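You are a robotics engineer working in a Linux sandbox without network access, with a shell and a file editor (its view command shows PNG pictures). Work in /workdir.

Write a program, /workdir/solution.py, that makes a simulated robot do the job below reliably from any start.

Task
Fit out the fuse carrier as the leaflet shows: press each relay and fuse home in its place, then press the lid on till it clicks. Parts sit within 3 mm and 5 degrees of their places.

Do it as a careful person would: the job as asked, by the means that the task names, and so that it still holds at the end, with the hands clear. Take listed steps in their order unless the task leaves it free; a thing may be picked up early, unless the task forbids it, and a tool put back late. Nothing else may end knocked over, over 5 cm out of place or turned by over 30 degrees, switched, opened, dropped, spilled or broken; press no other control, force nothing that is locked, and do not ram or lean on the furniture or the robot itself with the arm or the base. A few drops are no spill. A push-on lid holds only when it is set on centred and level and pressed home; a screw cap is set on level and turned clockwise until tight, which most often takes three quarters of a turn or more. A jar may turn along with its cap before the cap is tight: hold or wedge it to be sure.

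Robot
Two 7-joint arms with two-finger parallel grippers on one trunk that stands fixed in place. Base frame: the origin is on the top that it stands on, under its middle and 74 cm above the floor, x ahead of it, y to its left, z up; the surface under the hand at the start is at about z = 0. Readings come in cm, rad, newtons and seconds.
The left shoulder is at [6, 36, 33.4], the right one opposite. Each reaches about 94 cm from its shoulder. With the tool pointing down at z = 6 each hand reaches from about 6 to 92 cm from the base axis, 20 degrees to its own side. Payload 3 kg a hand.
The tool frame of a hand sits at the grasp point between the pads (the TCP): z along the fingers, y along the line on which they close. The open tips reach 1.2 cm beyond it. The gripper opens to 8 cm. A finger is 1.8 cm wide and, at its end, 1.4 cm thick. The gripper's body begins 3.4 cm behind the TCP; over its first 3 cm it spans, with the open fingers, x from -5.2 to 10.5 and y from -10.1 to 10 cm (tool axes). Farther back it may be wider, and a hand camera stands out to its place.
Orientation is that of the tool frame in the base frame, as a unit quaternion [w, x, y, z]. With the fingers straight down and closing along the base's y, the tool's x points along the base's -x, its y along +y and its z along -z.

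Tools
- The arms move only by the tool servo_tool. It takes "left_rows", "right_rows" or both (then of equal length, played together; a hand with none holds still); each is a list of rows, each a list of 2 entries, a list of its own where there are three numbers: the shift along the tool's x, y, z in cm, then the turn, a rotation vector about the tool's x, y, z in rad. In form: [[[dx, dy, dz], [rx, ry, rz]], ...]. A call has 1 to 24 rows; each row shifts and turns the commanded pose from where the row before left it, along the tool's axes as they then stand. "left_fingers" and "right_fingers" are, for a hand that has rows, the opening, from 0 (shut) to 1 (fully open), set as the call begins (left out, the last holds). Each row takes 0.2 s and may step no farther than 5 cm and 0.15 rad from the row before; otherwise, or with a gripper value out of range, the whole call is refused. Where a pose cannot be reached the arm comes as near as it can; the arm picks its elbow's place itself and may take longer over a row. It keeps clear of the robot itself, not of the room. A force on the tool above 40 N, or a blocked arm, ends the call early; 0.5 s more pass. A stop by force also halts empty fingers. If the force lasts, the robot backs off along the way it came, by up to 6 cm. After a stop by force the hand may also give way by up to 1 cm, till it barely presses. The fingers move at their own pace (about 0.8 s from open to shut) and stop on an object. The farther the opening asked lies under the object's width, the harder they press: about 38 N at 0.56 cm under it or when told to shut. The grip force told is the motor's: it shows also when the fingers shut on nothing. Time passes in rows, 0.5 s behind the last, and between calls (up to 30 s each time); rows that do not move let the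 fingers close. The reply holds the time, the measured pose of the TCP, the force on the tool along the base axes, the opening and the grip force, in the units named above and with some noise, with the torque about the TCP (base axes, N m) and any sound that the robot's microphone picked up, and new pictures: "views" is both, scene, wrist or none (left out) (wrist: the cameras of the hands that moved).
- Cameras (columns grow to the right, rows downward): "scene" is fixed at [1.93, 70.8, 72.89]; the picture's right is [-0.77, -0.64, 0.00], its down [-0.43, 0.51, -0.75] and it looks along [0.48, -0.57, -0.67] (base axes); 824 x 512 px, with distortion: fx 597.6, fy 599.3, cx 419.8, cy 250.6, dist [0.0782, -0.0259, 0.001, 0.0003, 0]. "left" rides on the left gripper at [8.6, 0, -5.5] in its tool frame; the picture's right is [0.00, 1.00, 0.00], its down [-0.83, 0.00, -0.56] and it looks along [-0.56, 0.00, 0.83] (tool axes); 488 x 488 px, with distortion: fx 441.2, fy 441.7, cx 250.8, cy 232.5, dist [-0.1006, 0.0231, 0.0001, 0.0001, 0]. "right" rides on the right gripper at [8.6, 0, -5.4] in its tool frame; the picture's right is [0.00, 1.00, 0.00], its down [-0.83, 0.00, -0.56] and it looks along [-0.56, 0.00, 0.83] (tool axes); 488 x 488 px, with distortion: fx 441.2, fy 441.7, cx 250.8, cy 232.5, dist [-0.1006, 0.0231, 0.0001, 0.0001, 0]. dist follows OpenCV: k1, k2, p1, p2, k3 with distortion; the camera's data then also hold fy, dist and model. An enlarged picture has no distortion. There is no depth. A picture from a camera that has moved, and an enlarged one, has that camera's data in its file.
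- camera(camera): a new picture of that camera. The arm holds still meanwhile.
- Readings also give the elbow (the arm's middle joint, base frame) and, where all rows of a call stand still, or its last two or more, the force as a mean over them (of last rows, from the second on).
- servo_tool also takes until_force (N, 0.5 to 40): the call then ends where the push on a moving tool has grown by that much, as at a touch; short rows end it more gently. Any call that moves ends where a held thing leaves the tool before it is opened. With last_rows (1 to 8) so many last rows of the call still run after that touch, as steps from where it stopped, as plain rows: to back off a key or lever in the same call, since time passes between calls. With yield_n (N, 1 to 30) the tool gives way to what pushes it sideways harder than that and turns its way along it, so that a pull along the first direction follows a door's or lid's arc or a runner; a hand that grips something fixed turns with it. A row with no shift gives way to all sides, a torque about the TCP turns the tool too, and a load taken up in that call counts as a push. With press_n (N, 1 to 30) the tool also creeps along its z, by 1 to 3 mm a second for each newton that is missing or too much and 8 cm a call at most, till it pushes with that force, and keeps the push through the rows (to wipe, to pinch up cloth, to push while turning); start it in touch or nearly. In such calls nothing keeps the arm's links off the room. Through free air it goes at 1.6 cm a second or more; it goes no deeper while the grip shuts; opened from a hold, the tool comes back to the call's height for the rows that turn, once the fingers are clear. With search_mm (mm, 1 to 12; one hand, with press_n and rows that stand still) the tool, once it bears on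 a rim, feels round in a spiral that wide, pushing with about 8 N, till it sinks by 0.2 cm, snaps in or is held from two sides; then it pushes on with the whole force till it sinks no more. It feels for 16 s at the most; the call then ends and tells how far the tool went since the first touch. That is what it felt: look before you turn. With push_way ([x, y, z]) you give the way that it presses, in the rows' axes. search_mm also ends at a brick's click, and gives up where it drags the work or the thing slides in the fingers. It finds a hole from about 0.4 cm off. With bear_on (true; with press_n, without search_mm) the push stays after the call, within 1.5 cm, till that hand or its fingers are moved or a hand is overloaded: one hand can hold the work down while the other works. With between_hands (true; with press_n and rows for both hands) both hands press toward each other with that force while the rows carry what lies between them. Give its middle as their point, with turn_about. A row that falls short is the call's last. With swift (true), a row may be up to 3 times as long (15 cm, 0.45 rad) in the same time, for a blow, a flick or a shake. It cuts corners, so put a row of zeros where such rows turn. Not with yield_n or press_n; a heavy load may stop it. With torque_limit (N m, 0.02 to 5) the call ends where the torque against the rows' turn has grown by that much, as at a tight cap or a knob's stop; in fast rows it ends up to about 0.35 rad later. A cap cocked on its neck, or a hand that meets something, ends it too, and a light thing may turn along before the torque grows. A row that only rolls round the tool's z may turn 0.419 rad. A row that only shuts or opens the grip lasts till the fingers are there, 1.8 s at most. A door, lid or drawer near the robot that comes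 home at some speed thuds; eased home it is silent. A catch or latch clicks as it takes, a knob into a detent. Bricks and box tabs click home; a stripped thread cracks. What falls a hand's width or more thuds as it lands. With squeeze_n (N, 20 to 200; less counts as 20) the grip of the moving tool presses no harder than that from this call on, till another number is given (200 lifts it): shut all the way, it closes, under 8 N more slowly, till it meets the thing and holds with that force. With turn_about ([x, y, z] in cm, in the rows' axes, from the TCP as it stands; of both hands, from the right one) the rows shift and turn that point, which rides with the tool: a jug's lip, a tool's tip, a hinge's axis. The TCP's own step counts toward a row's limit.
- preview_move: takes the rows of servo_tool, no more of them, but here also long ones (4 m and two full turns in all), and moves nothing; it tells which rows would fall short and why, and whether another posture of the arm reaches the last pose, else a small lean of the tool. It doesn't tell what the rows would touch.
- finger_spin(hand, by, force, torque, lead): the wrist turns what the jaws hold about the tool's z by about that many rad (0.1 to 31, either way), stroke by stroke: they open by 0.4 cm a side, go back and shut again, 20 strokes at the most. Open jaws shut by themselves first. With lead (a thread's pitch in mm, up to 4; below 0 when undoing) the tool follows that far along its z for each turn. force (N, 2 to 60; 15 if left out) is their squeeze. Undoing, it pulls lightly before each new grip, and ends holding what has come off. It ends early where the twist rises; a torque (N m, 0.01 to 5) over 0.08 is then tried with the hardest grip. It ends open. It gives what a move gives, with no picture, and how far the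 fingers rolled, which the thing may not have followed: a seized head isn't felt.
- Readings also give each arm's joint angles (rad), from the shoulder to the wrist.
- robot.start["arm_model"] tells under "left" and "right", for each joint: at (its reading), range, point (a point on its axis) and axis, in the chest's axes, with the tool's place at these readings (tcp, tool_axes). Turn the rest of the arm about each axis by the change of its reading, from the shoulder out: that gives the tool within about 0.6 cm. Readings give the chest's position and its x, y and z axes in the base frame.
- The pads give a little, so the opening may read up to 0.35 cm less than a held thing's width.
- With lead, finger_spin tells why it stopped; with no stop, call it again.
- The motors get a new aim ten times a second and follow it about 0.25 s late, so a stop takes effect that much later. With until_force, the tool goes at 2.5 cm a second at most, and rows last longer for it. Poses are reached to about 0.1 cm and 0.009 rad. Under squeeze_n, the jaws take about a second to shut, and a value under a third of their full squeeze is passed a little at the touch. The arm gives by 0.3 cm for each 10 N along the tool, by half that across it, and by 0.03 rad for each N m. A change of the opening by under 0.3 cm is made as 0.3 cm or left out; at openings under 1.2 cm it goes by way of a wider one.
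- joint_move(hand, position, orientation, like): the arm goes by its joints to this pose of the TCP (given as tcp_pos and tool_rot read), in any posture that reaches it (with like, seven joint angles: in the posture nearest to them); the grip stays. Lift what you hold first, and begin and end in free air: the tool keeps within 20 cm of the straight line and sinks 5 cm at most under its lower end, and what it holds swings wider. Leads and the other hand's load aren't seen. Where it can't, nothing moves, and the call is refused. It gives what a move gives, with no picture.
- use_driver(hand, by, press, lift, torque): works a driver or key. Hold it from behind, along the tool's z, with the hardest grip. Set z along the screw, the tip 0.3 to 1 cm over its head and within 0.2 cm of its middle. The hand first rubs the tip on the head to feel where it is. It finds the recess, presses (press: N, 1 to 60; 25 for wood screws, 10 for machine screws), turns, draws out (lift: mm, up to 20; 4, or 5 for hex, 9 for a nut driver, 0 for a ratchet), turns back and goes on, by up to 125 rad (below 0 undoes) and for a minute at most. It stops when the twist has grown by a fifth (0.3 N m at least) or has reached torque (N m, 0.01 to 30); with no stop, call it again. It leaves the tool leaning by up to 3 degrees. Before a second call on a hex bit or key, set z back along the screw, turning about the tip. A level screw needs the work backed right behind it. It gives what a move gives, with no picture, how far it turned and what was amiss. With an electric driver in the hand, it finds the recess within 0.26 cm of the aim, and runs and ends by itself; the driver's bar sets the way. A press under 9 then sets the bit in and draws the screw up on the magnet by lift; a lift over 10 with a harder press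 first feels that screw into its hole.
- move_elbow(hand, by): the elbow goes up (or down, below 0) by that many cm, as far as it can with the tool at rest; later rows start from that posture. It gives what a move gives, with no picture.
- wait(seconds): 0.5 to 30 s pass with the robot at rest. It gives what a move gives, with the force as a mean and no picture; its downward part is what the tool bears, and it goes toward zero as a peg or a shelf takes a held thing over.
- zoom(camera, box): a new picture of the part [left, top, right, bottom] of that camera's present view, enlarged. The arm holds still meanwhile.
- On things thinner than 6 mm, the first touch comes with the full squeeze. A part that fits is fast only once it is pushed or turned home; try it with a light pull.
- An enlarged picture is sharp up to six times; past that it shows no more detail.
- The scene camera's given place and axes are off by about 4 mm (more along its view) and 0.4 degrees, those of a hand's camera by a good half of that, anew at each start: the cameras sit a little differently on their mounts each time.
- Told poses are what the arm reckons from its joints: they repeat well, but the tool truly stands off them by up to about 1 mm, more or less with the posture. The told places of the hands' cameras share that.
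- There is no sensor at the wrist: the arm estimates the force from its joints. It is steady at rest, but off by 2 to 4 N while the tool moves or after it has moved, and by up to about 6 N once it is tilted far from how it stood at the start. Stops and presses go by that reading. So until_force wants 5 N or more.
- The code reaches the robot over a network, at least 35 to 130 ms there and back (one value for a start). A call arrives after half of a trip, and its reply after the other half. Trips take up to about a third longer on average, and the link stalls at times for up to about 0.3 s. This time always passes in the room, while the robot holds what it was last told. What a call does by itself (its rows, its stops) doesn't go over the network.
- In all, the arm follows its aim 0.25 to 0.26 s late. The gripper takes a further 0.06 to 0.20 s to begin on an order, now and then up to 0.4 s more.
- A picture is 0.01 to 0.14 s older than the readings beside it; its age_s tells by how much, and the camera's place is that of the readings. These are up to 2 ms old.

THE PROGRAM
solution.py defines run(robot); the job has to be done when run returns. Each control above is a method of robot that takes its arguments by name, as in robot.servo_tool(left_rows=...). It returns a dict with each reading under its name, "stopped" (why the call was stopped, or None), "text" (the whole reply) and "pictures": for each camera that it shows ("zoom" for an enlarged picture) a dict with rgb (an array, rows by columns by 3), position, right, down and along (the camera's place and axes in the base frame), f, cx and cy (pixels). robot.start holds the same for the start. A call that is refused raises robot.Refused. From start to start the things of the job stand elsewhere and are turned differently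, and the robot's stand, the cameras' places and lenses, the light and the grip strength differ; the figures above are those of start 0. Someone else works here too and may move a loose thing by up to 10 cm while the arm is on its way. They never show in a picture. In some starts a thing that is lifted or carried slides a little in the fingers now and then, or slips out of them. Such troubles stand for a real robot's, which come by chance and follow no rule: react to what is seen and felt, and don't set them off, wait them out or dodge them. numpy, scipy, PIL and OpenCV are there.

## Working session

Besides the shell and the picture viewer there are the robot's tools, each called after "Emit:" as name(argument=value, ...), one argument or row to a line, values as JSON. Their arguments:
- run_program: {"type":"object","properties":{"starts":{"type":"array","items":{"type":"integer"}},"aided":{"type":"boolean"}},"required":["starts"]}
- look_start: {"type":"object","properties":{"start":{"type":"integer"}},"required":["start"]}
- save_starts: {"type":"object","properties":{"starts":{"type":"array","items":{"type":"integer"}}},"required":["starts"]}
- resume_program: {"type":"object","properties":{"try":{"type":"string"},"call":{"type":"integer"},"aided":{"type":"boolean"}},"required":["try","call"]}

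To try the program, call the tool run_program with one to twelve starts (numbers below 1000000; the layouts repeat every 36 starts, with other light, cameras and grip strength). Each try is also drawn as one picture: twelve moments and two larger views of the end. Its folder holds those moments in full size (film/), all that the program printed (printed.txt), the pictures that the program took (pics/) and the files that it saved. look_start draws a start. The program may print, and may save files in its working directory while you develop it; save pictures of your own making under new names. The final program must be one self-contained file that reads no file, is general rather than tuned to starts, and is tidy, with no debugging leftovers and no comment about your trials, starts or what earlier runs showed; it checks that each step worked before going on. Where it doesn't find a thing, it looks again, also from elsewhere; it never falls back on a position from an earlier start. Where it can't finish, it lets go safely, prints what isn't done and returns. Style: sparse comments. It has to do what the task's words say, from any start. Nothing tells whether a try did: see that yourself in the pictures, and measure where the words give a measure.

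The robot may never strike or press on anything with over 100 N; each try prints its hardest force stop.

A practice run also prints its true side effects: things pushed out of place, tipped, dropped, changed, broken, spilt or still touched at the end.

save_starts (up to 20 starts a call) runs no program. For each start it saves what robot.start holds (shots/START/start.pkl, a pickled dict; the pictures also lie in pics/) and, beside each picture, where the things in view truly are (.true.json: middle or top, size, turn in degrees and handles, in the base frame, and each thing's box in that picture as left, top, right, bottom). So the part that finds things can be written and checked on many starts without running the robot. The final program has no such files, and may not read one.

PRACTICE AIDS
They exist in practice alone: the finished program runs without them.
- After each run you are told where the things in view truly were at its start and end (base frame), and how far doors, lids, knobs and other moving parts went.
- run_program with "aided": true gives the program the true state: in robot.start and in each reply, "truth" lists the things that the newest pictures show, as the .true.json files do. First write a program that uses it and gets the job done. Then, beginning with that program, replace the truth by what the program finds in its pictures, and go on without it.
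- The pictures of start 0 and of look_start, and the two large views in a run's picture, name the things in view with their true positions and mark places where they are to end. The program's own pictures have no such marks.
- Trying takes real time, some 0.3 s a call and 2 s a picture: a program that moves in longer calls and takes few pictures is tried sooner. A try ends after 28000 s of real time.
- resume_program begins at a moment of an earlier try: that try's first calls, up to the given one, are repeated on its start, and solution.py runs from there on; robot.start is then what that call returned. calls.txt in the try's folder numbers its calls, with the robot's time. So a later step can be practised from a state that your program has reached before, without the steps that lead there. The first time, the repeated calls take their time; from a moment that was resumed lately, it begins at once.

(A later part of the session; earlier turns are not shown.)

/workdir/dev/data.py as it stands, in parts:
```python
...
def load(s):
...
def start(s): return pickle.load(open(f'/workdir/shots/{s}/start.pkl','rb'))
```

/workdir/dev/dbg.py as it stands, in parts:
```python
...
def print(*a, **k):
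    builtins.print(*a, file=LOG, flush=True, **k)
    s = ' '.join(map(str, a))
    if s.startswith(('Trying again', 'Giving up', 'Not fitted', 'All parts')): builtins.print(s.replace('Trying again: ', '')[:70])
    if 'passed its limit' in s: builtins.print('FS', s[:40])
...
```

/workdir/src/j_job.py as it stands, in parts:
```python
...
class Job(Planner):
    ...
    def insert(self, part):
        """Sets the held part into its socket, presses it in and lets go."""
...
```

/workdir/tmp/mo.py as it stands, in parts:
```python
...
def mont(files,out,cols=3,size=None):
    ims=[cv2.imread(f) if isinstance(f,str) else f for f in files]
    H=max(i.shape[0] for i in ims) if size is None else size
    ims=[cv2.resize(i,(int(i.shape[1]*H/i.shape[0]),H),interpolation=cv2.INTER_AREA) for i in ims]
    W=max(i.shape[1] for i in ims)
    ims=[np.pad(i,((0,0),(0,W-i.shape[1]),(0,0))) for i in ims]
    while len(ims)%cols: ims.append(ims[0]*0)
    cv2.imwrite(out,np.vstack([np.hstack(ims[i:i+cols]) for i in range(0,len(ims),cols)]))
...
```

Emit:
run_program(
  starts=[108,109,110,111,112,113,114,115,116,117,118,119],
)

```text
start 108: the program ran to its end; ended at 606 s after 509 calls; force stops 0; side effects: none; picture: runs/039_start108/film.png
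truly, at the start (base frame, cm): green fan relay middle [34.0, 41.1, 1.4], turned -33.0 degrees; yellow fuel relay middle [38.8, -5.7, 1.5], turned 0.0 degrees; grey horn relay middle [36.6, 31.5, 1.4], turned 9.0 degrees; red maxi fuse middle [15.4, -21.6, 0.4], turned -87.0 degrees; blue maxi fuse middle [35.3, 14.1, 0.8], turned 153.0 degrees; orange maxi fuse middle [40.4, 9.5, 0.4], turned 52.0 degrees; fuse carrier lid middle [39.6, -28.3, 3.1], turned 106.0 degrees; leaflet middle [55.0, 13.4, 13.3], turned -90.0 degrees
truly, at the end (base frame, cm): fuse carrier lid middle [30.0, 3.0, 6.2], turned 90.0 degrees; drive gear middle [25.0, -101.0, 3.7], turned -77.0 degrees
All parts are home and the lid has clicked shut.

start 109: the program ran to its end; ended at 615 s after 485 calls; force stops 0; side effects: none; picture: runs/039_start109/film.png
truly, at the start (base frame, cm): green fan relay middle [31.4, 35.2, 1.4], turned -74.0 degrees; yellow fuel relay middle [25.4, 14.5, 1.8], turned 90.0 degrees; red maxi fuse middle [48.1, -8.8, 0.4], turned -132.0 degrees; blue maxi fuse middle [18.3, -0.5, 0.4], turned 162.0 degrees; fuse carrier lid middle [48.6, -23.0, 3.1], turned -60.0 degrees; leaflet middle [47.6, 18.0, 13.3], turned -86.0 degrees
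truly, at the end (base frame, cm): fuse carrier lid middle [30.0, 3.0, 6.2], turned -90.0 degrees; drive gear middle [25.0, -101.0, 3.7], turned -77.0 degrees
Trying again: the right arm has no posture for that place
All parts are home and the lid has clicked shut.

start 110: the program ran to its end; ended at 675 s after 500 calls; force stops 0; side effects: none; picture: runs/039_start110/film.png
truly, at the start (base frame, cm): green fan relay middle [14.3, 4.7, 1.4], turned -93.0 degrees; yellow fuel relay middle [29.9, 18.7, 1.4], turned -86.0 degrees; grey horn relay middle [0.7, 18.1, 1.4], turned 128.0 degrees; red maxi fuse middle [16.2, -14.1, 0.4], turned -146.0 degrees; blue maxi fuse middle [32.5, -40.2, 0.4], turned 122.0 degrees; orange maxi fuse middle [28.6, -11.7, 0.9], turned 83.0 degrees; fuse carrier lid middle [36.6, -24.2, 3.1], turned -22.0 degrees; leaflet middle [48.8, 13.0, 13.3], turned -73.0 degrees
truly, at the end (base frame, cm): fuse carrier lid middle [25.0, -2.0, 6.2], turned -90.0 degrees
All parts are home and the lid has clicked shut.

start 111: the program ran to its end; ended at 688 s after 522 calls; force stops 0; side effects: none; picture: runs/039_start111/film.png
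truly, at the start (base frame, cm): green fan relay middle [28.7, 7.5, 1.4], turned 16.0 degrees; yellow fuel relay middle [27.3, -22.6, 1.9], turned -90.0 degrees; grey horn relay middle [11.7, -10.7, 1.4], turned -111.0 degrees; red maxi fuse middle [11.1, -20.9, 0.4], turned 108.0 degrees; blue maxi fuse middle [10.6, 2.8, 0.4], turned -69.0 degrees; orange maxi fuse middle [33.9, -23.1, 0.4], turned 88.0 degrees; fuse carrier lid middle [31.0, -35.5, 3.1], turned -90.0 degrees; leaflet middle [51.5, -7.7, 13.3], turned -79.0 degrees
truly, at the end (base frame, cm): fuse carrier lid middle [25.0, -12.0, 6.2], turned -90.0 degrees
Trying again: the right arm cannot get there
All parts are home and the lid has clicked shut.

start 112: the program ran to its end; ended at 570 s after 471 calls; force stops 0; side effects: none; picture: runs/039_start112/film.png
truly, at the start (base frame, cm): green fan relay middle [10.8, 17.1, 1.4], turned 153.0 degrees; yellow fuel relay middle [10.1, 0.5, 1.4], turned -113.0 degrees; grey horn relay middle [31.6, 18.1, 1.4], turned -79.0 degrees; red maxi fuse middle [13.7, -13.1, 0.4], turned -109.0 degrees; blue maxi fuse middle [47.1, -17.3, 0.4], turned -133.0 degrees; orange maxi fuse middle [2.6, -19.1, 0.4], turned 169.0 degrees; fuse carrier lid middle [27.7, -25.1, 3.1], turned -80.0 degrees; leaflet middle [45.9, 19.0, 13.3], turned -93.0 degrees
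truly, at the end (base frame, cm): fuse carrier lid middle [25.0, 3.0, 6.2], turned -90.0 degrees
Trying again: the right hand did not close squarely on the grey HORN relay
Trying again: the right arm has no posture for that place
All parts are home and the lid has clicked shut.

start 113: the program ran to its end; ended at 761 s after 576 calls; force stops 1, the hardest at 40 N; side effects: none; picture: runs/039_start113/film.png
truly, at the start (base frame, cm): green fan relay middle [27.8, 3.2, 1.9], turned 150.0 degrees; yellow fuel relay middle [41.6, 8.8, 1.4], turned -132.0 degrees; grey horn relay middle [33.7, 13.7, 1.4], turned -32.0 degrees; blue maxi fuse middle [28.6, -21.3, 0.4], turned 40.0 degrees; fuse carrier lid middle [42.8, -33.7, 3.1], turned 163.0 degrees; leaflet middle [57.0, 1.9, 13.3], turned -85.0 degrees
truly, at the end (base frame, cm): fuse carrier lid middle [30.0, -7.0, 6.2], turned 90.0 degrees
All parts are home and the lid has clicked shut.

start 114: the program ran to its end; ended at 679 s after 548 calls; force stops 0; side effects: none; picture: runs/039_start114/film.png
truly, at the start (base frame, cm): green fan relay middle [41.4, 7.4, 1.4], turned 85.0 degrees; yellow fuel relay middle [39.8, -1.5, 1.4], turned 134.0 degrees; grey horn relay middle [11.3, 18.7, 1.4], turned 9.0 degrees; red maxi fuse middle [42.2, -13.8, 0.4], turned -127.0 degrees; blue maxi fuse middle [48.2, -32.4, 0.4], turned 72.0 degrees; orange maxi fuse middle [8.7, -7.9, 0.4], turned 63.0 degrees; fuse carrier lid middle [33.5, -34.2, 3.1], turned -87.0 degrees; leaflet middle [57.7, -5.3, 13.3], turned -84.0 degrees
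truly, at the end (base frame, cm): fuse carrier lid middle [30.0, -7.0, 6.2], turned -90.0 degrees
All parts are home and the lid has clicked shut.

start 115: the program ran to its end; ended at 820 s after 646 calls; force stops 1, the hardest at 55 N; side effects: none; picture: runs/039_start115/film.png
truly, at the start (base frame, cm): green fan relay middle [12.5, -20.2, 1.8], turned -180.0 degrees; yellow fuel relay middle [24.1, 7.6, 1.4], turned -9.0 degrees; grey horn relay middle [25.5, 2.0, 1.4], turned -106.0 degrees; red maxi fuse middle [23.7, -28.7, 0.4], turned 31.0 degrees; blue maxi fuse middle [6.2, -10.1, 0.4], turned 60.0 degrees; orange maxi fuse middle [1.7, -19.4, 0.4], turned 124.0 degrees; fuse carrier lid middle [36.4, -44.1, 3.1], turned -39.0 degrees; leaflet middle [43.7, -2.5, 13.3], turned -105.0 degrees
truly, at the end (base frame, cm): fuse carrier lid middle [20.0, -12.0, 6.2], turned 90.0 degrees
Trying again: the red 50 A fuse did not find its socket
All parts are home and the lid has clicked shut.

start 116: the program ran to its end; ended at 629 s after 500 calls; force stops 0; side effects: none; picture: runs/039_start116/film.png
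truly, at the start (base frame, cm): green fan relay middle [13.6, -9.8, 1.4], turned 122.0 degrees; yellow fuel relay middle [38.5, 34.1, 1.4], turned -43.0 degrees; grey horn relay middle [10.9, 16.5, 1.4], turned -60.0 degrees; red maxi fuse middle [15.4, -15.2, 0.4], turned 28.0 degrees; blue maxi fuse middle [13.3, -0.4, 0.4], turned 127.0 degrees; orange maxi fuse middle [21.4, -12.4, 0.4], turned 88.0 degrees; fuse carrier lid middle [41.1, -31.2, 3.1], turned -71.0 degrees; leaflet middle [54.8, 4.7, 13.3], turned -94.0 degrees
truly, at the end (base frame, cm): fuse carrier lid middle [30.0, -2.0, 6.2], turned -90.0 degrees
Trying again: the grey HORN relay is not where it was
All parts are home and the lid has clicked shut.

start 117: the program ran to its end; ended at 658 s after 543 calls; force stops 1, the hardest at 40 N; side effects: none; picture: runs/039_start117/film.png
truly, at the start (base frame, cm): green fan relay middle [17.9, 10.1, 1.4], turned -162.0 degrees; yellow fuel relay middle [13.4, -7.0, 1.4], turned 139.0 degrees; red maxi fuse middle [15.5, -24.6, 0.4], turned 51.0 degrees; blue maxi fuse middle [32.6, 4.8, 0.6], turned -40.0 degrees; orange maxi fuse middle [17.2, -40.8, 0.4], turned -22.0 degrees; fuse carrier lid middle [48.9, -29.0, 3.1], turned 143.0 degrees; leaflet middle [52.3, 5.2, 13.3], turned -105.0 degrees
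truly, at the end (base frame, cm): fuse carrier lid middle [30.0, -7.0, 6.2], turned -90.0 degrees
the left arm has no posture for that place
Trying again: the lid has slipped out
All parts are home and the lid has clicked shut.

start 118: the program ran to its end; ended at 657 s after 547 calls; force stops 0; side effects: none; picture: runs/039_start118/film.png
truly, at the start (base frame, cm): green fan relay middle [39.7, 22.8, 1.4], turned -176.0 degrees; yellow fuel relay middle [42.3, -6.6, 1.4], turned 170.0 degrees; grey horn relay middle [28.8, 12.6, 1.9], turned -25.0 degrees; red maxi fuse middle [28.3, -40.1, 0.4], turned -87.0 degrees; blue maxi fuse middle [14.3, -2.8, 0.4], turned 121.0 degrees; orange maxi fuse middle [10.7, -11.3, 0.4], turned -6.0 degrees; fuse carrier lid middle [39.5, -26.3, 3.1], turned 20.0 degrees; leaflet middle [57.7, 14.4, 13.3], turned -91.0 degrees
truly, at the end (base frame, cm): fuse carrier lid middle [30.0, 3.0, 6.2], turned 90.0 degrees; drive gear middle [25.0, -101.0, 3.7], turned -77.0 degrees
Trying again: the right arm could not travel: the right arm did not arrive (stopped (right hand): the held thing left the tool; the commanded pose is now the measured one)
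Trying again: the lid has slipped out
All parts are home and the lid has clicked shut.

start 119: the program ran to its end; ended at 643 s after 530 calls; force stops 1, the hardest at 40 N; side effects: none; picture: runs/039_start119/film.png
truly, at the start (base frame, cm): green fan relay middle [37.5, -3.4, 1.8], turned 0.0 degrees; yellow fuel relay middle [34.8, 15.4, 1.4], turned 104.0 degrees; grey horn relay middle [19.0, 14.2, 1.4], turned -9.0 degrees; red maxi fuse middle [31.3, -20.9, 0.4], turned 0.0 degrees; blue maxi fuse middle [18.4, -17.8, 0.4], turned -133.0 degrees; orange maxi fuse middle [16.9, -27.4, 0.4], turned -86.0 degrees; fuse carrier lid middle [39.8, -34.0, 3.1], turned -6.0 degrees; leaflet middle [53.9, 3.1, 13.3], turned -78.0 degrees
truly, at the end (base frame, cm): fuse carrier lid middle [30.0, -7.0, 6.2], turned 90.0 degrees
Trying again: the right arm has no posture for that place
Trying again: the left arm has no posture for that place
Trying again: the right arm has no posture for that place
All parts are home and the lid has clicked shut.
```

```bash
cd /workdir && ls runs/039_start108 | head; ls runs/039_start108/pics | tail -24 | tr '\n' ' '; echo; ls runs/039_start108/film | tr '\n' ' '; echo; tail -42 runs/039_start108/calls.txt | tr '\n' ';'; cat tmp/mo.py
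```

```text
calls.txt
film
film.png
pics
printed.txt
solution.py
472_zoom.json 472_zoom.png 480_zoom.json 480_zoom.png 489_zoom.json 489_zoom.png 490_zoom.json 490_zoom.png 503_zoom.json 503_zoom.png 508_zoom.json 508_zoom.png 513_zoom.json 513_zoom.png 516_zoom.json 516_zoom.png 521_zoom.json 521_zoom.png 522_zoom.json 522_zoom.png 528_zoom.json 528_zoom.png 539_zoom.json 539_zoom.png 
00_0s.png 01_24s.png 02_48s.png 03_85s.png 04_114s.png 05_143s.png 06_179s.png 07_229s.png 08_286s.png 09_395s.png 10_490s.png 11_606s.png 
467 557.8 s preview_move;468 560.6 s joint_move;469 560.7 s zoom;470 562.1 s servo_tool;471 562.1 s preview_move;472 565.1 s joint_move;473 566.1 s wait;474 566.2 s zoom;475 566.4 s zoom;476 567.6 s servo_tool;477 567.7 s preview_move;478 567.7 s preview_move;479 570.6 s joint_move;480 571.6 s wait;481 571.7 s zoom;482 572.6 s servo_tool;483 572.7 s preview_move;484 576.1 s servo_tool;485 577.2 s servo_tool;486 578.4 s servo_tool;487 578.4 s preview_move;488 578.5 s preview_move;489 581.3 s joint_move;490 582.4 s wait;491 582.4 s zoom;492 583.5 s servo_tool;493 584.5 s wait;494 585.3 s servo_tool;495 586.4 s wait;496 586.4 s preview_move;497 588.3 s servo_tool;498 589.1 s servo_tool;499 590.2 s wait;500 590.9 s servo_tool;501 592.0 s wait;502 594.2 s servo_tool;503 597.5 s servo_tool;504 598.6 s servo_tool;505 599.6 s servo_tool;506 599.7 s preview_move;507 603.1 s joint_move;508 606.0 s joint_move;import cv2,sys,numpy as np
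def mont(files,out,cols=3,size=None):
    ims=[cv2.imread(f) if isinstance(f,str) else f for f in files]
    H=max(i.shape[0] for i in ims) if size is None else size
    ims=[cv2.resize(i,(int(i.shape[1]*H/i.shape[0]),H),interpolation=cv2.INTER_AREA) for i in ims]
    W=max(i.shape[1] for i in ims)
    ims=[np.pad(i,((0,0),(0,W-i.shape[1]),(0,0))) for i in ims]
    while len(ims)%cols: ims.append(ims[0]*0)
    cv2.imwrite(out,np.vstack([np.hstack(ims[i:i+cols]) for i in range(0,len(ims),cols)]))
if __name__=='__main__':
    mont(sys.argv[4:],sys.argv[1],int(sys.argv[2]),int(sys.argv[3]))
```

View /workdir/runs/039_start115/film.png

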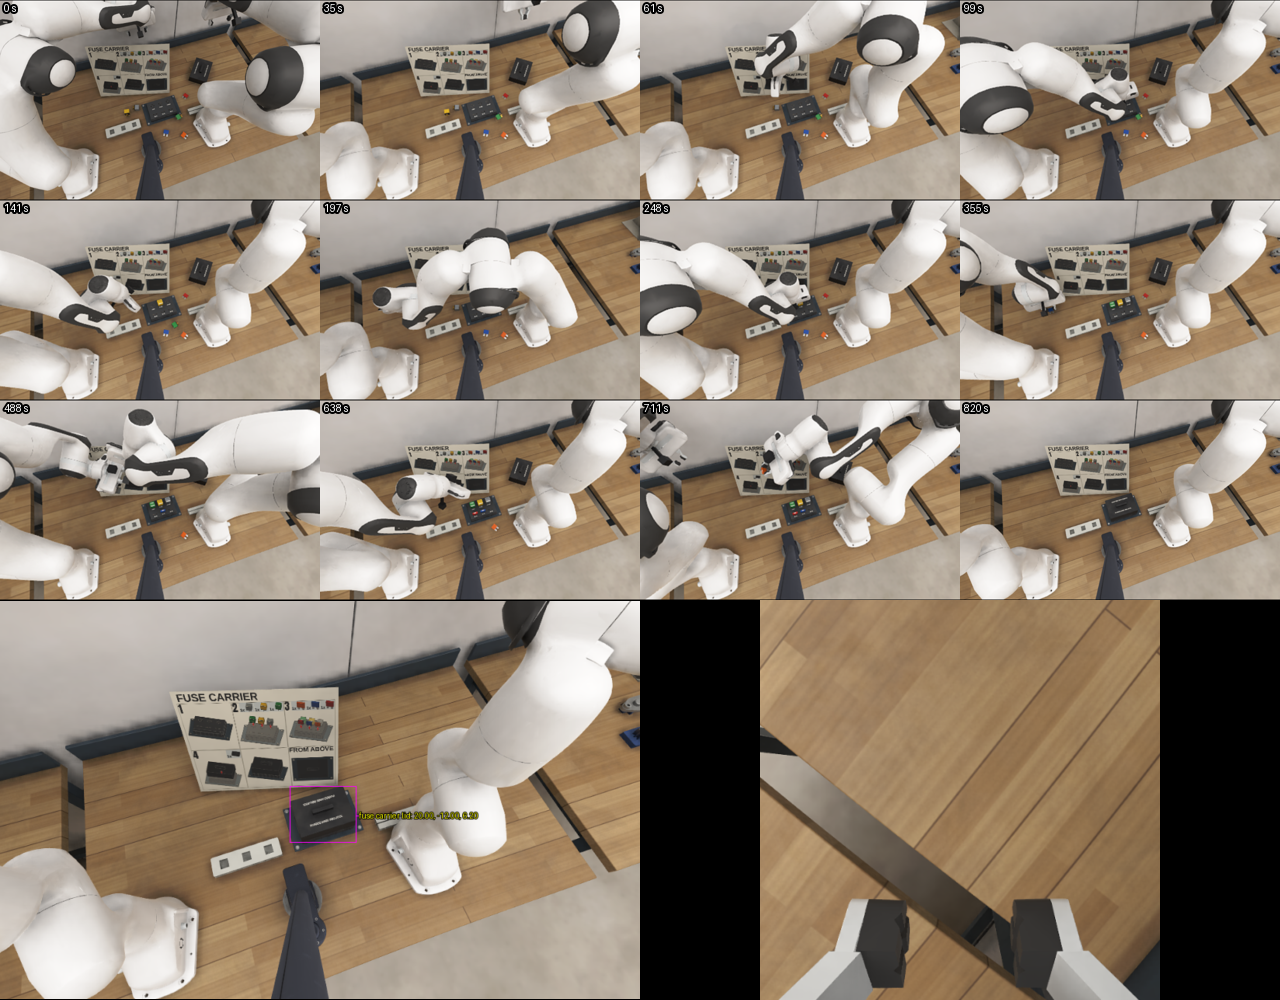

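```bash
cd /workdir && cat runs/039_start108/pics/521_zoom.json | head -c 600; echo; cat > tmp/prelid.py <<'EOF'
import sys,glob,json,cv2,numpy as np
sys.path.insert(0,'tmp')
from mo import mont
ims=[]
for d in sorted(glob.glob('runs/%s_start*'%sys.argv[1]),key=lambda s:int(s.split('start')[1])):
    fs=sorted(glob.glob(d+'/pics/*.png'),key=lambda s:int(s.split('/')[-1].split('_')[0]))
    pick=None
    for f in fs[::-1]:
        im=cv2.imread(f); h=cv2.cvtColor(im,cv2.COLOR_BGR2HSV)
        g=((h[...,0]>45)&(h[...,0]<85)&(h[...,1]>90)&(h[...,2]>60)).mean()
        b=((h[...,0]>100)&(h[...,0]<125)&(h[...,1]>130)&(h[...,2]>90)).mean()
        if g>0.006 and b>0.002: pick=f;break
    im=cv2.imread(pick); im=cv2.resize(im,(480,480),interpolation=cv2.INTER_AREA)
    cv2.putText(im,d.split('start')[1]+' '+pick.split('/')[-1]+' -%d'%(len(fs)-fs.index(pick)),(5,20),0,0.6,(255,255,0),2)
    ims.append(im)
mont(ims,'tmp/prelid.png',4,480)
EOF
python tmp/prelid.py 039
```

```text
{"position": [29.9, 11.58, 23.46], "right": [1.0, -0.0018, -0.0022], "down": [-0.0001, -0.8232, 0.5677], "along": [-0.0028, -0.5677, -0.8232], "f": 414.4, "cx": 251.1, "cy": 231.9, "age_s": 0.026}
```

View /workdir/tmp/prelid.png

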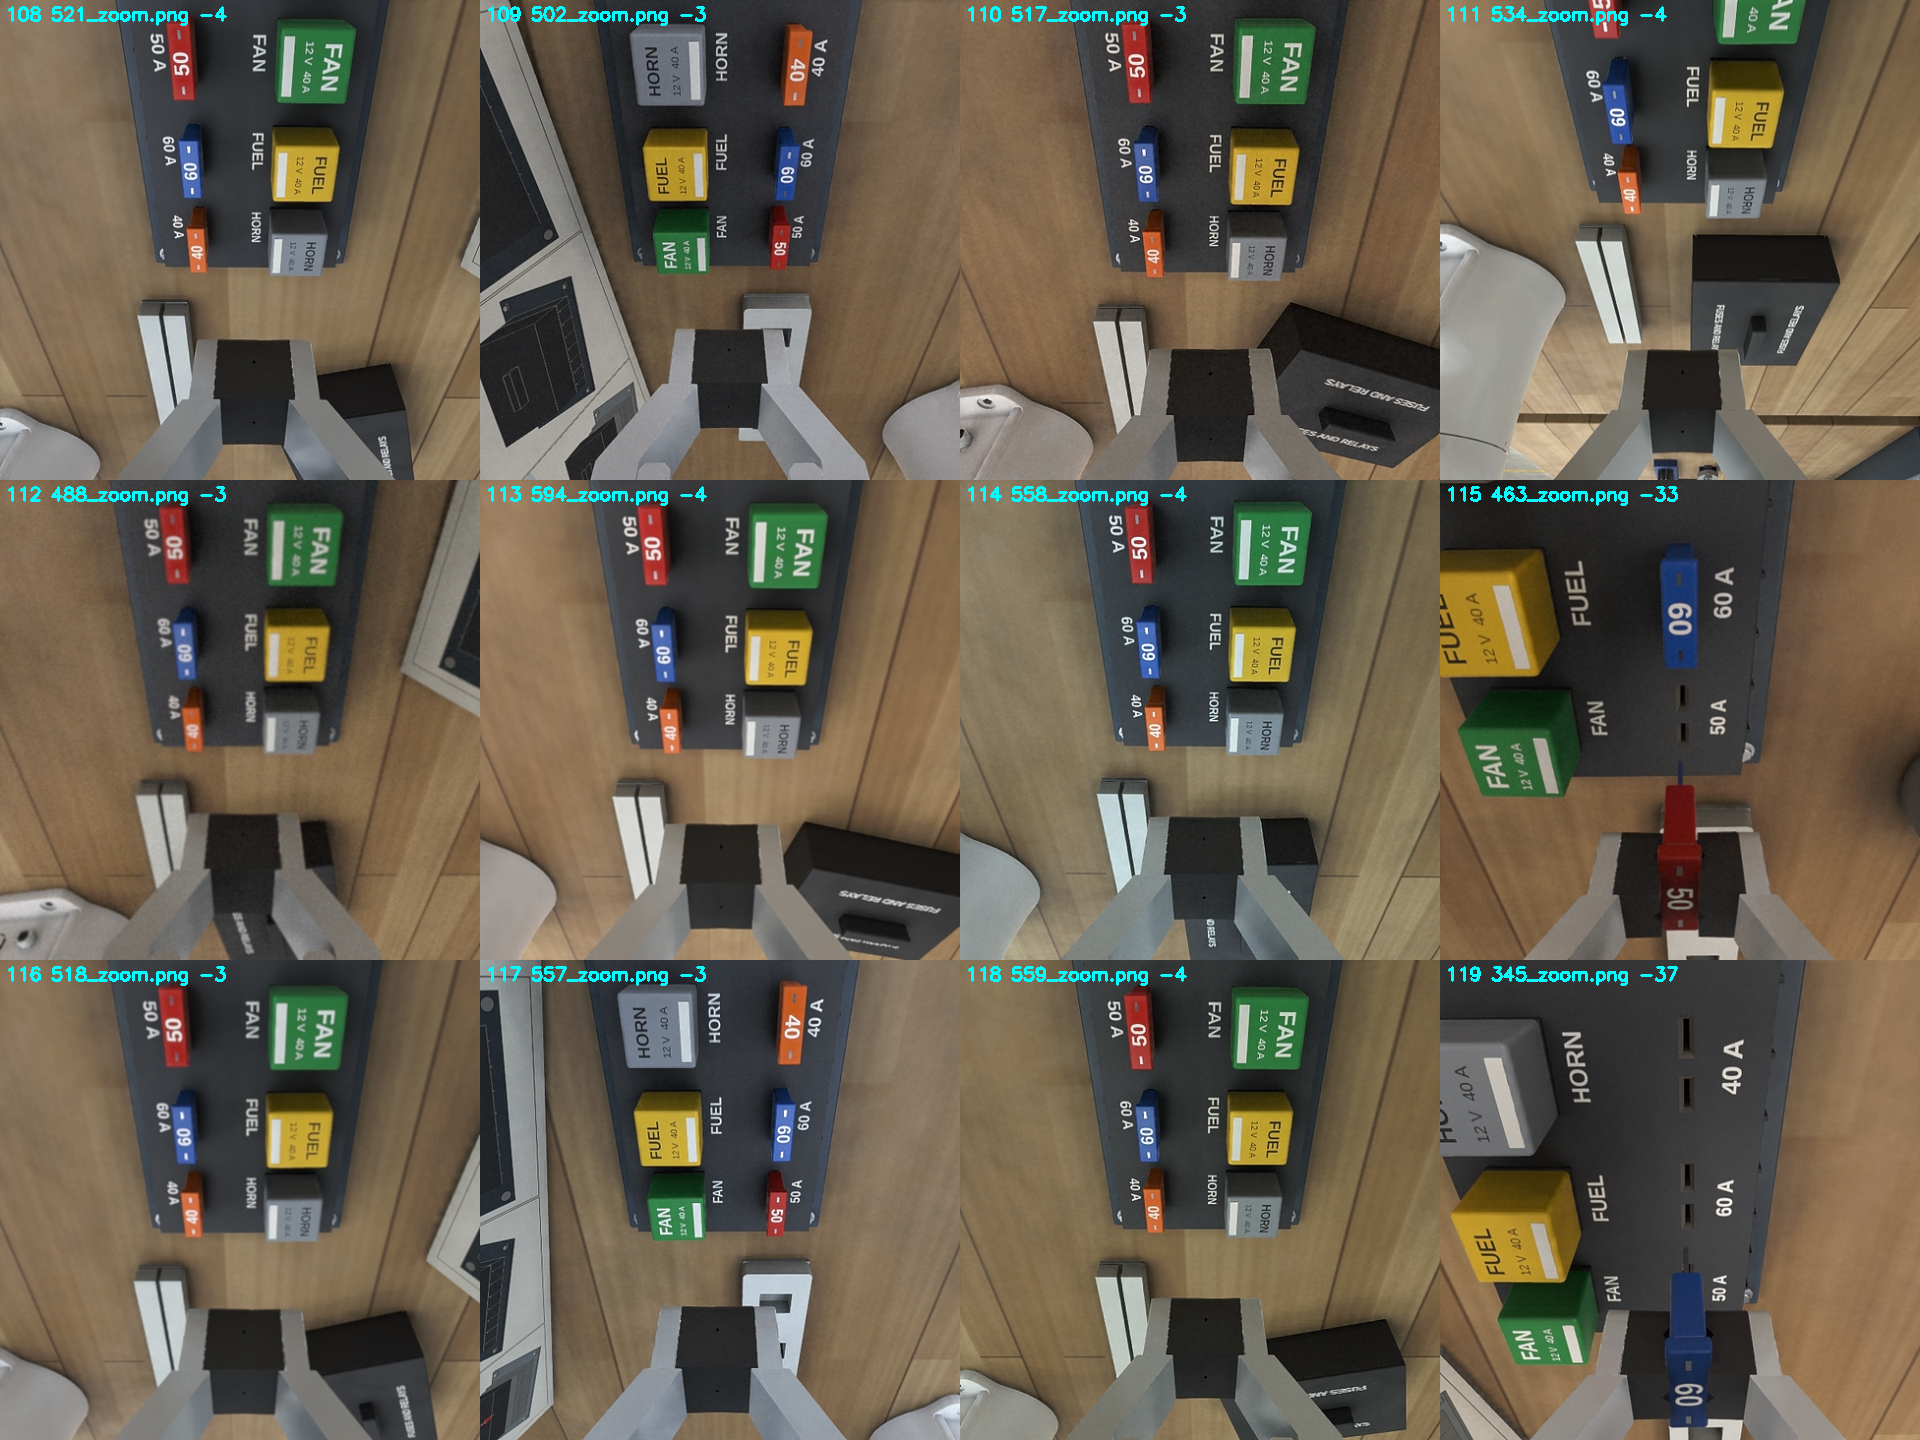

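```bash
cd /workdir && python tmp/mo.py tmp/prelid2.png 6 320 $(ls -v runs/039_start115/pics/*.png | tail -6) $(ls -v runs/039_start119/pics/*.png | tail -6)
```

```text
(no output)
```

View /workdir/tmp/prelid2.png

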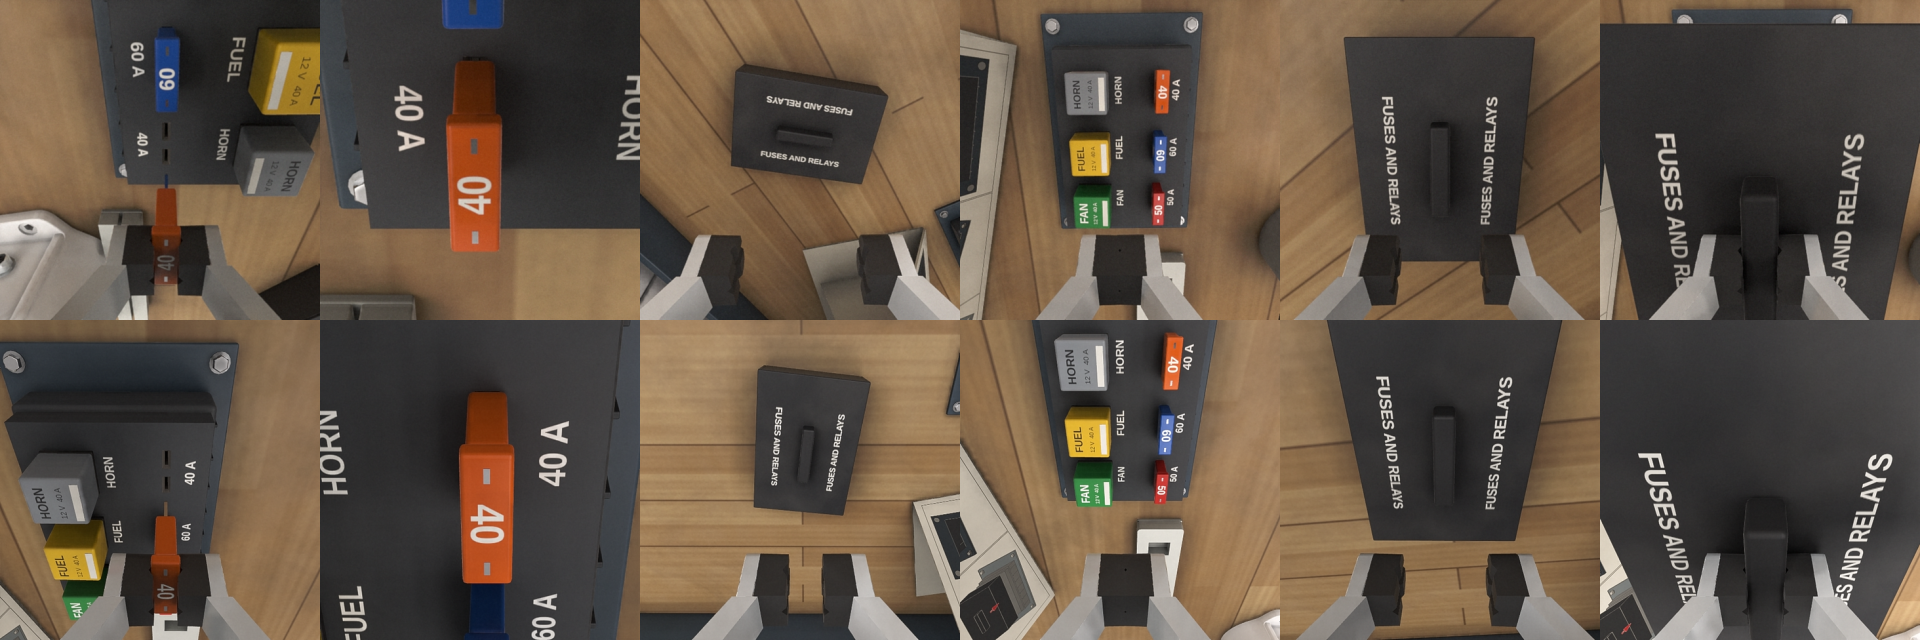

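```bash
cd /workdir; grep -n '#' solution.py | cut -c1-170 | head -90
```

```text
31:# ---------------------------------------------------------------- poses
98:# ---------------------------------------------------------------- arm kinematics
206:# ---------------------------------------------------------------- obstacles
255:# ---------------------------------------------------------------- pictures
258:# hue, its tolerance, and the saturation from which a pixel counts
408:# ---------------------------------------------------------------- fitting shapes to pictures
545:# ---------------------------------------------------------------- the parts
770:# ---------------------------------------------------------------- carrier, lid and leaflet
937:# ---------------------------------------------------------------- grips
995:# ---------------------------------------------------------------- the robot
1309:# ---------------------------------------------------------------- finding things
1528:# ---------------------------------------------------------------- planning
1795:# ---------------------------------------------------------------- the job
1799:# a fit that breaks down on a poor picture is a setback, too
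1812:    # ------------------------------------------------------------ holding
1893:    # ------------------------------------------------------------ loose parts
1974:    # ------------------------------------------------------------ from hand to hand
2014:    # ------------------------------------------------------------ into the carrier
2126:    # ------------------------------------------------------------ the lid
```

```bash
cd /workdir && grep -n 'print(\|open(\|import \|truth\|pickle\|imwrite' solution.py | cut -c1-170; tail -130 solution.py
```

```text
2:import collections
3:import heapq
4:import itertools
6:import cv2
7:import numpy as np
8:from scipy.optimize import least_squares
9:from scipy.sparse.csgraph import dijkstra
10:from scipy.spatial.transform import Rotation
1386:                print(setback)
1397:                print(setback)
1867:                    print(f'Trying again: {setback}')
2051:            print(f'Trying again: the {part.name} did not find its socket')
2121:                print(f'Trying again: {setback}')
2246:                print(f'Trying again: {setback}')
2256:                print(setback)
2282:        print(f'Giving up: {trouble}')
2285:    print('Not fitted: ' + ', '.join(undone) if undone else 'All parts are home and the lid has clicked shut.')
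                part.seated = self.looks_socketed(hand, part)
        return all(part.seated for part in self.parts)

    def take_lid(self):
        """Lifts the lid by its handle, once all parts are seen to be home."""
        if not self.find_lid():
            raise DeadEnd('the lid was not found')
        hand, grip, self.lid_home = self.plan_lid()
        if not self.check_parts(hand, shift(z=9) @ self.carrier @ self.lid_home @ grip):
            return
        self.fingers(hand, 3)
        self.approach(hand, self.lid @ shift(z=8) @ grip, self.lid @ grip, ['lid'])
        self.call('wait', seconds=0.5)
        if not self.read_lid(self.look(hand, skip=['lid'])):
            raise Setback('the lid is not where it was')
        goal = self.lid @ grip
        self.glide(hand, self.lid @ shift(z=7) @ grip)
        self.failures.append((hand, goal))
        if not self.go_down(hand, goal):
            raise Setback('the fingers met something on the way to the lid')
        self.grip(hand, 1.22, 3, 'handle of the lid')
        outline = [(x, y, z) for x in (-5.5, 0, 5.5) for y in np.linspace(-7.9, 7.9, 5) for z in (-LID_TOP, -2, 0)]
        self.hold(hand, inv(self.tool(hand)) @ self.lid, outline)
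        self.width, self.things['lid'] = 1.22, []

    def put_lid_back(self):
        hand, goal = self.holder, self.lid @ inv(self.grasp)
        self.approach(hand, shift(z=7) @ goal, goal)
        self.go_down(hand, goal, 7)
        self.note_lid(self.lid)
        self.let_go(3)

    def measure_lid(self):
        """Looks how the lid hangs in the fingers."""
        hand = self.holder
        self.call('wait', seconds=0.5)
        self.check_grip('lid', self.width)
        view, T = self.look(hand), self.held_pose()
        view.screens = hand_solids(self.tool(hand), self.gap(hand))[:4]
        T = LID_WORDS.match(view, T, 1.0, 0.06, (0,))[1]
        T, count = LID_WORDS.read(view, T, near(self.held_pose(), (0.1, 0.5, 0.2), (3, 0.7, 0.7)))
        if count >= 2:
            self.grasp = inv(self.tool(hand)) @ T

    def press_lid(self):
        """Sets the held lid on the carrier and presses till it clicks."""
        hand, home = self.holder, self.carrier @ self.lid_home
        self.check_grip('lid', self.width)
        goal = home @ inv(self.grasp)
        self.approach(hand, shift(z=6.5) @ goal, goal)
        self.measure_lid()
        goal = home @ inv(self.grasp)
        self.way_out(hand, Z, goal[:3, 3] + 6.5 * Z)
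        self.creep(hand, shift(z=5) @ goal)
        self.go_down(hand, shift(z=LID_SKIRT + 0.3) @ goal)
        self.creep(hand, shift(z=LID_SKIRT + 0.3) @ goal)
        heard = self.press(hand, 8, 8)
        if self.tool(hand)[2, 3] - goal[2, 3] > 0.6:
            heard += self.press(hand, 10, 4, search_mm=6)
        if self.tool(hand)[2, 3] - goal[2, 3] > 0.6:
            raise Setback('the lid did not go down over the carrier')
        heard += self.bear_down(hand, goal[2, 3])
        if 'snap' not in heard:
            heard += self.press(hand, 30, 8)
        if 'snap' not in heard:
            raise Setback('the lid did not click')
        self.closed = True
        self.let_go(3)
        self.note_lid(home)

    def close(self):
        """Fits whatever part is not home, then works on the lid till it has clicked."""
        misses = 0
        for _ in range(16):
            for part in self.parts:
                if not part.seated:
                    self.fit(part)
                    self.failures = []
            try:
                self.back_out()
                if self.closed:
                    return
                if self.holder and misses > 2:
                    self.put_lid_back()
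                elif self.holder:
                    self.press_lid()
                else:
                    misses, self.held = 0, None
                    self.take_lid()
            except SETBACKS as setback:
                print(f'Trying again: {setback}')
                misses += 1

    def finish(self):
        """Leaves both hands empty and clear."""
        steps = [self.back_out, self.unload, self.unload, self.set_down, self.back_out]
        for step in steps + [lambda hand=hand: self.park(hand) for hand in HANDS]:
            try:
                step()
            except SETBACKS as setback:
                print(setback)

    def unload(self):
        if self.holder and self.held:
            self.put_down(self.held)
        elif self.holder:
            self.put_lid_back()

    def set_down(self):
        """Lowers what is held till it touches, wherever that is, and lets go."""
        hand = self.holder
        if hand:
            T = self.tool(hand)
            self.way_out(hand, Z, T[:3, 3])
            self.line(hand, shift(z=-apply(T, self.load[hand][:, :3])[:, 2].min()) @ T, step=1.5, until_force=7)
            self.let_go(self.gap(hand) + 1.5)
            if self.held:
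                self.note(self.held, None, [self.tool(hand)[:3, 3]])


def run(robot):
    job = Job(robot)
    try:
        job.survey()
        job.close()
    except (*SETBACKS, DeadEnd) as trouble:
        print(f'Giving up: {trouble}')
    job.finish()
    undone = [part.name for part in job.parts if not part.seated] + ([] if job.closed else ['lid'])
    print('Not fitted: ' + ', '.join(undone) if undone else 'All parts are home and the lid has clicked shut.')
```

```bash
cd /workdir && ls tmp/*leaf* pics/* 2>/dev/null | head -20; ls -v runs/039_start109/pics | head -12 | tr '\n' ' '
```

```text
000_left.json 000_left.png 000_right.json 000_right.png 000_scene.json 000_scene.png 011_zoom.json 011_zoom.png 013_zoom.json 013_zoom.png 017_zoom.json 017_zoom.png 
```

```bash
cd /workdir && cat > tmp/leafpic.py <<'EOF'
import glob,json,cv2,numpy as np
best=[]
for f in glob.glob('shots/*/pics/*.true.json'):
    t=json.load(open(f)); t=t if isinstance(t,list) else t.get('things',t)
    for o in t:
        if 'leaflet' in str(o.get('name',o.get('thing',''))):
            b=o['box']; best.append(((b[2]-b[0])*(b[3]-b[1]),f,b))
best.sort(reverse=True)
for b in best[:8]: print(b)
EOF
python tmp/leafpic.py 2>&1 | tail -9; ls shots/0/pics
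```

```text
Traceback (most recent call last):
  File "/workdir/tmp/leafpic.py", line 7, in <module>
    b=o['box']; best.append(((b[2]-b[0])*(b[3]-b[1]),f,b))
      ~^^^^^^^
KeyError: 'box'
000_left.json
000_left.png
000_left.true.json
000_right.json
000_right.png
000_right.true.json
000_scene.json
000_scene.png
000_scene.true.json
```

```bash
cd /workdir && head -c 500 shots/0/pics/000_scene.true.json; echo; sed -i "s/b=o\['box'\]/b=[v for k,v in o.items() if 'box' in k][0]/" tmp/leafpic.py && python tmp/leafpic.py 2>&1 | tail -9
```

```text
{"time_s": 0.0, "things": [{"name": "green fan relay", "centre": [34.0, 41.1, 1.4], "size": [2.8, 2.8, 3.7], "yaw": -33.0, "tilt": 90, "foot_top_z": [0.0, 2.8], "box": [364, 415, 390, 452]}, {"name": "yellow fuel relay", "centre": [38.8, -5.7, 1.5], "size": [2.8, 2.8, 3.7], "yaw": 0.0, "tilt": 79, "foot_top_z": [-0.2, 3.3], "box": [524, 231, 549, 255]}, {"name": "grey horn relay", "centre": [36.6, 31.5, 1.4], "size": [2.8, 2.8, 3.7], "yaw": 9.0, "tilt": 90, "foot_top_z": [0.0, 2.8], "box": [395,
Traceback (most recent call last):
  File "/workdir/tmp/leafpic.py", line 7, in <module>
    b=[v for k,v in o.items() if 'box' in k][0]; best.append(((b[2]-b[0])*(b[3]-b[1]),f,b))
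      ~~~~~~~~~~~~~~~~~~~~~~~~~~~~~~~~~~~~~~^^^
IndexError: list index out of range
```

```bash
cd /workdir && sed -i "s/if 'leaflet' in str/if 'box' in o and 'leaflet' in str/" tmp/leafpic.py && python tmp/leafpic.py 2>&1 | tail -9; ls tmp/*.png | tr '\n' ' ' | cut -c1-900
```

```text
(261121, 'shots/5/pics/000_left.true.json', [-5, -23, 506, 488])
(261121, 'shots/24/pics/000_left.true.json', [-5, -23, 506, 488])
(259077, 'shots/32/pics/000_left.true.json', [-5, -19, 506, 488])
(258560, 'shots/16/pics/000_left.true.json', [-5, -22, 507, 483])
(254976, 'shots/13/pics/000_left.true.json', [-5, -10, 507, 488])
(202014, 'shots/4/pics/000_left.true.json', [-10, -23, 512, 364])
(201492, 'shots/11/pics/000_left.true.json', [-10, -23, 512, 363])
(197838, 'shots/22/pics/000_left.true.json', [-10, -23, 512, 356])
tmp/a.png tmp/b.png tmp/m.png tmp/m0.png tmp/m1.png tmp/m10.png tmp/m2.png tmp/m3.png tmp/m4.png tmp/m5.png tmp/m9.png tmp/prelid.png tmp/prelid2.png 
```

```bash
cd /workdir && cp solution.py tmp/final_v1.py && cat > solution.py <<'EOF'
def run(robot):
    t = robot.start['truth']
    print([k for k in t][:3] if isinstance(t, dict) else type(t))
    x0, y0, x1, y1 = 215, 108, 440, 248
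    robot.zoom(camera='scene', box=[x0, y0, x1, y1])
    for (a, b) in ((0.28, 0.05), (0.55, 0.05), (0.08, 0.5), (0.55, 0.5)):
        l, u = x0 + a * (x1 - x0), y0 + b * (y1 - y0)
        robot.zoom(camera='scene', box=[int(l), int(u), int(l + 112), int(u + 70)])
EOF
```

```text
(no output)
```

Emit:
run_program(
  starts=[115],
  aided=true,
)

```text
start 115: the program ran to its end; ended at 0 s after 5 calls; force stops 0; side effects: none; picture: runs/040_start115/film.png
truly, at the start (base frame, cm): green fan relay middle [12.5, -20.2, 1.8], turned -180.0 degrees; yellow fuel relay middle [24.1, 7.6, 1.4], turned -9.0 degrees; grey horn relay middle [25.5, 2.0, 1.4], turned -106.0 degrees; red maxi fuse middle [23.7, -28.7, 0.4], turned 31.0 degrees; blue maxi fuse middle [6.2, -10.1, 0.4], turned 60.0 degrees; orange maxi fuse middle [1.7, -19.4, 0.4], turned 124.0 degrees; fuse carrier lid middle [36.4, -44.1, 3.1], turned -39.0 degrees; leaflet middle [43.7, -2.5, 13.3], turned -105.0 degrees
truly, at the end (base frame, cm): green fan relay middle [12.5, -20.2, 1.8], turned -180.0 degrees; yellow fuel relay middle [24.1, 7.6, 1.4], turned -9.0 degrees; grey horn relay middle [25.5, 2.0, 1.4], turned -106.0 degrees; red maxi fuse middle [23.7, -28.7, 0.4], turned 31.0 degrees; blue maxi fuse middle [6.2, -10.1, 0.4], turned 60.0 degrees; orange maxi fuse middle [1.7, -19.4, 0.4], turned 124.0 degrees; fuse carrier lid middle [36.4, -44.1, 3.1], turned -39.0 degrees; leaflet middle [43.7, -2.5, 13.3], turned -105.0 degrees
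<class 'list'>
```

```bash
cd /workdir && cp tmp/final_v1.py solution.py && python tmp/mo.py tmp/leaf.png 2 512 $(ls -v runs/040_start115/pics/*zoom.png | tail -4)
```

```text
(no output)
```

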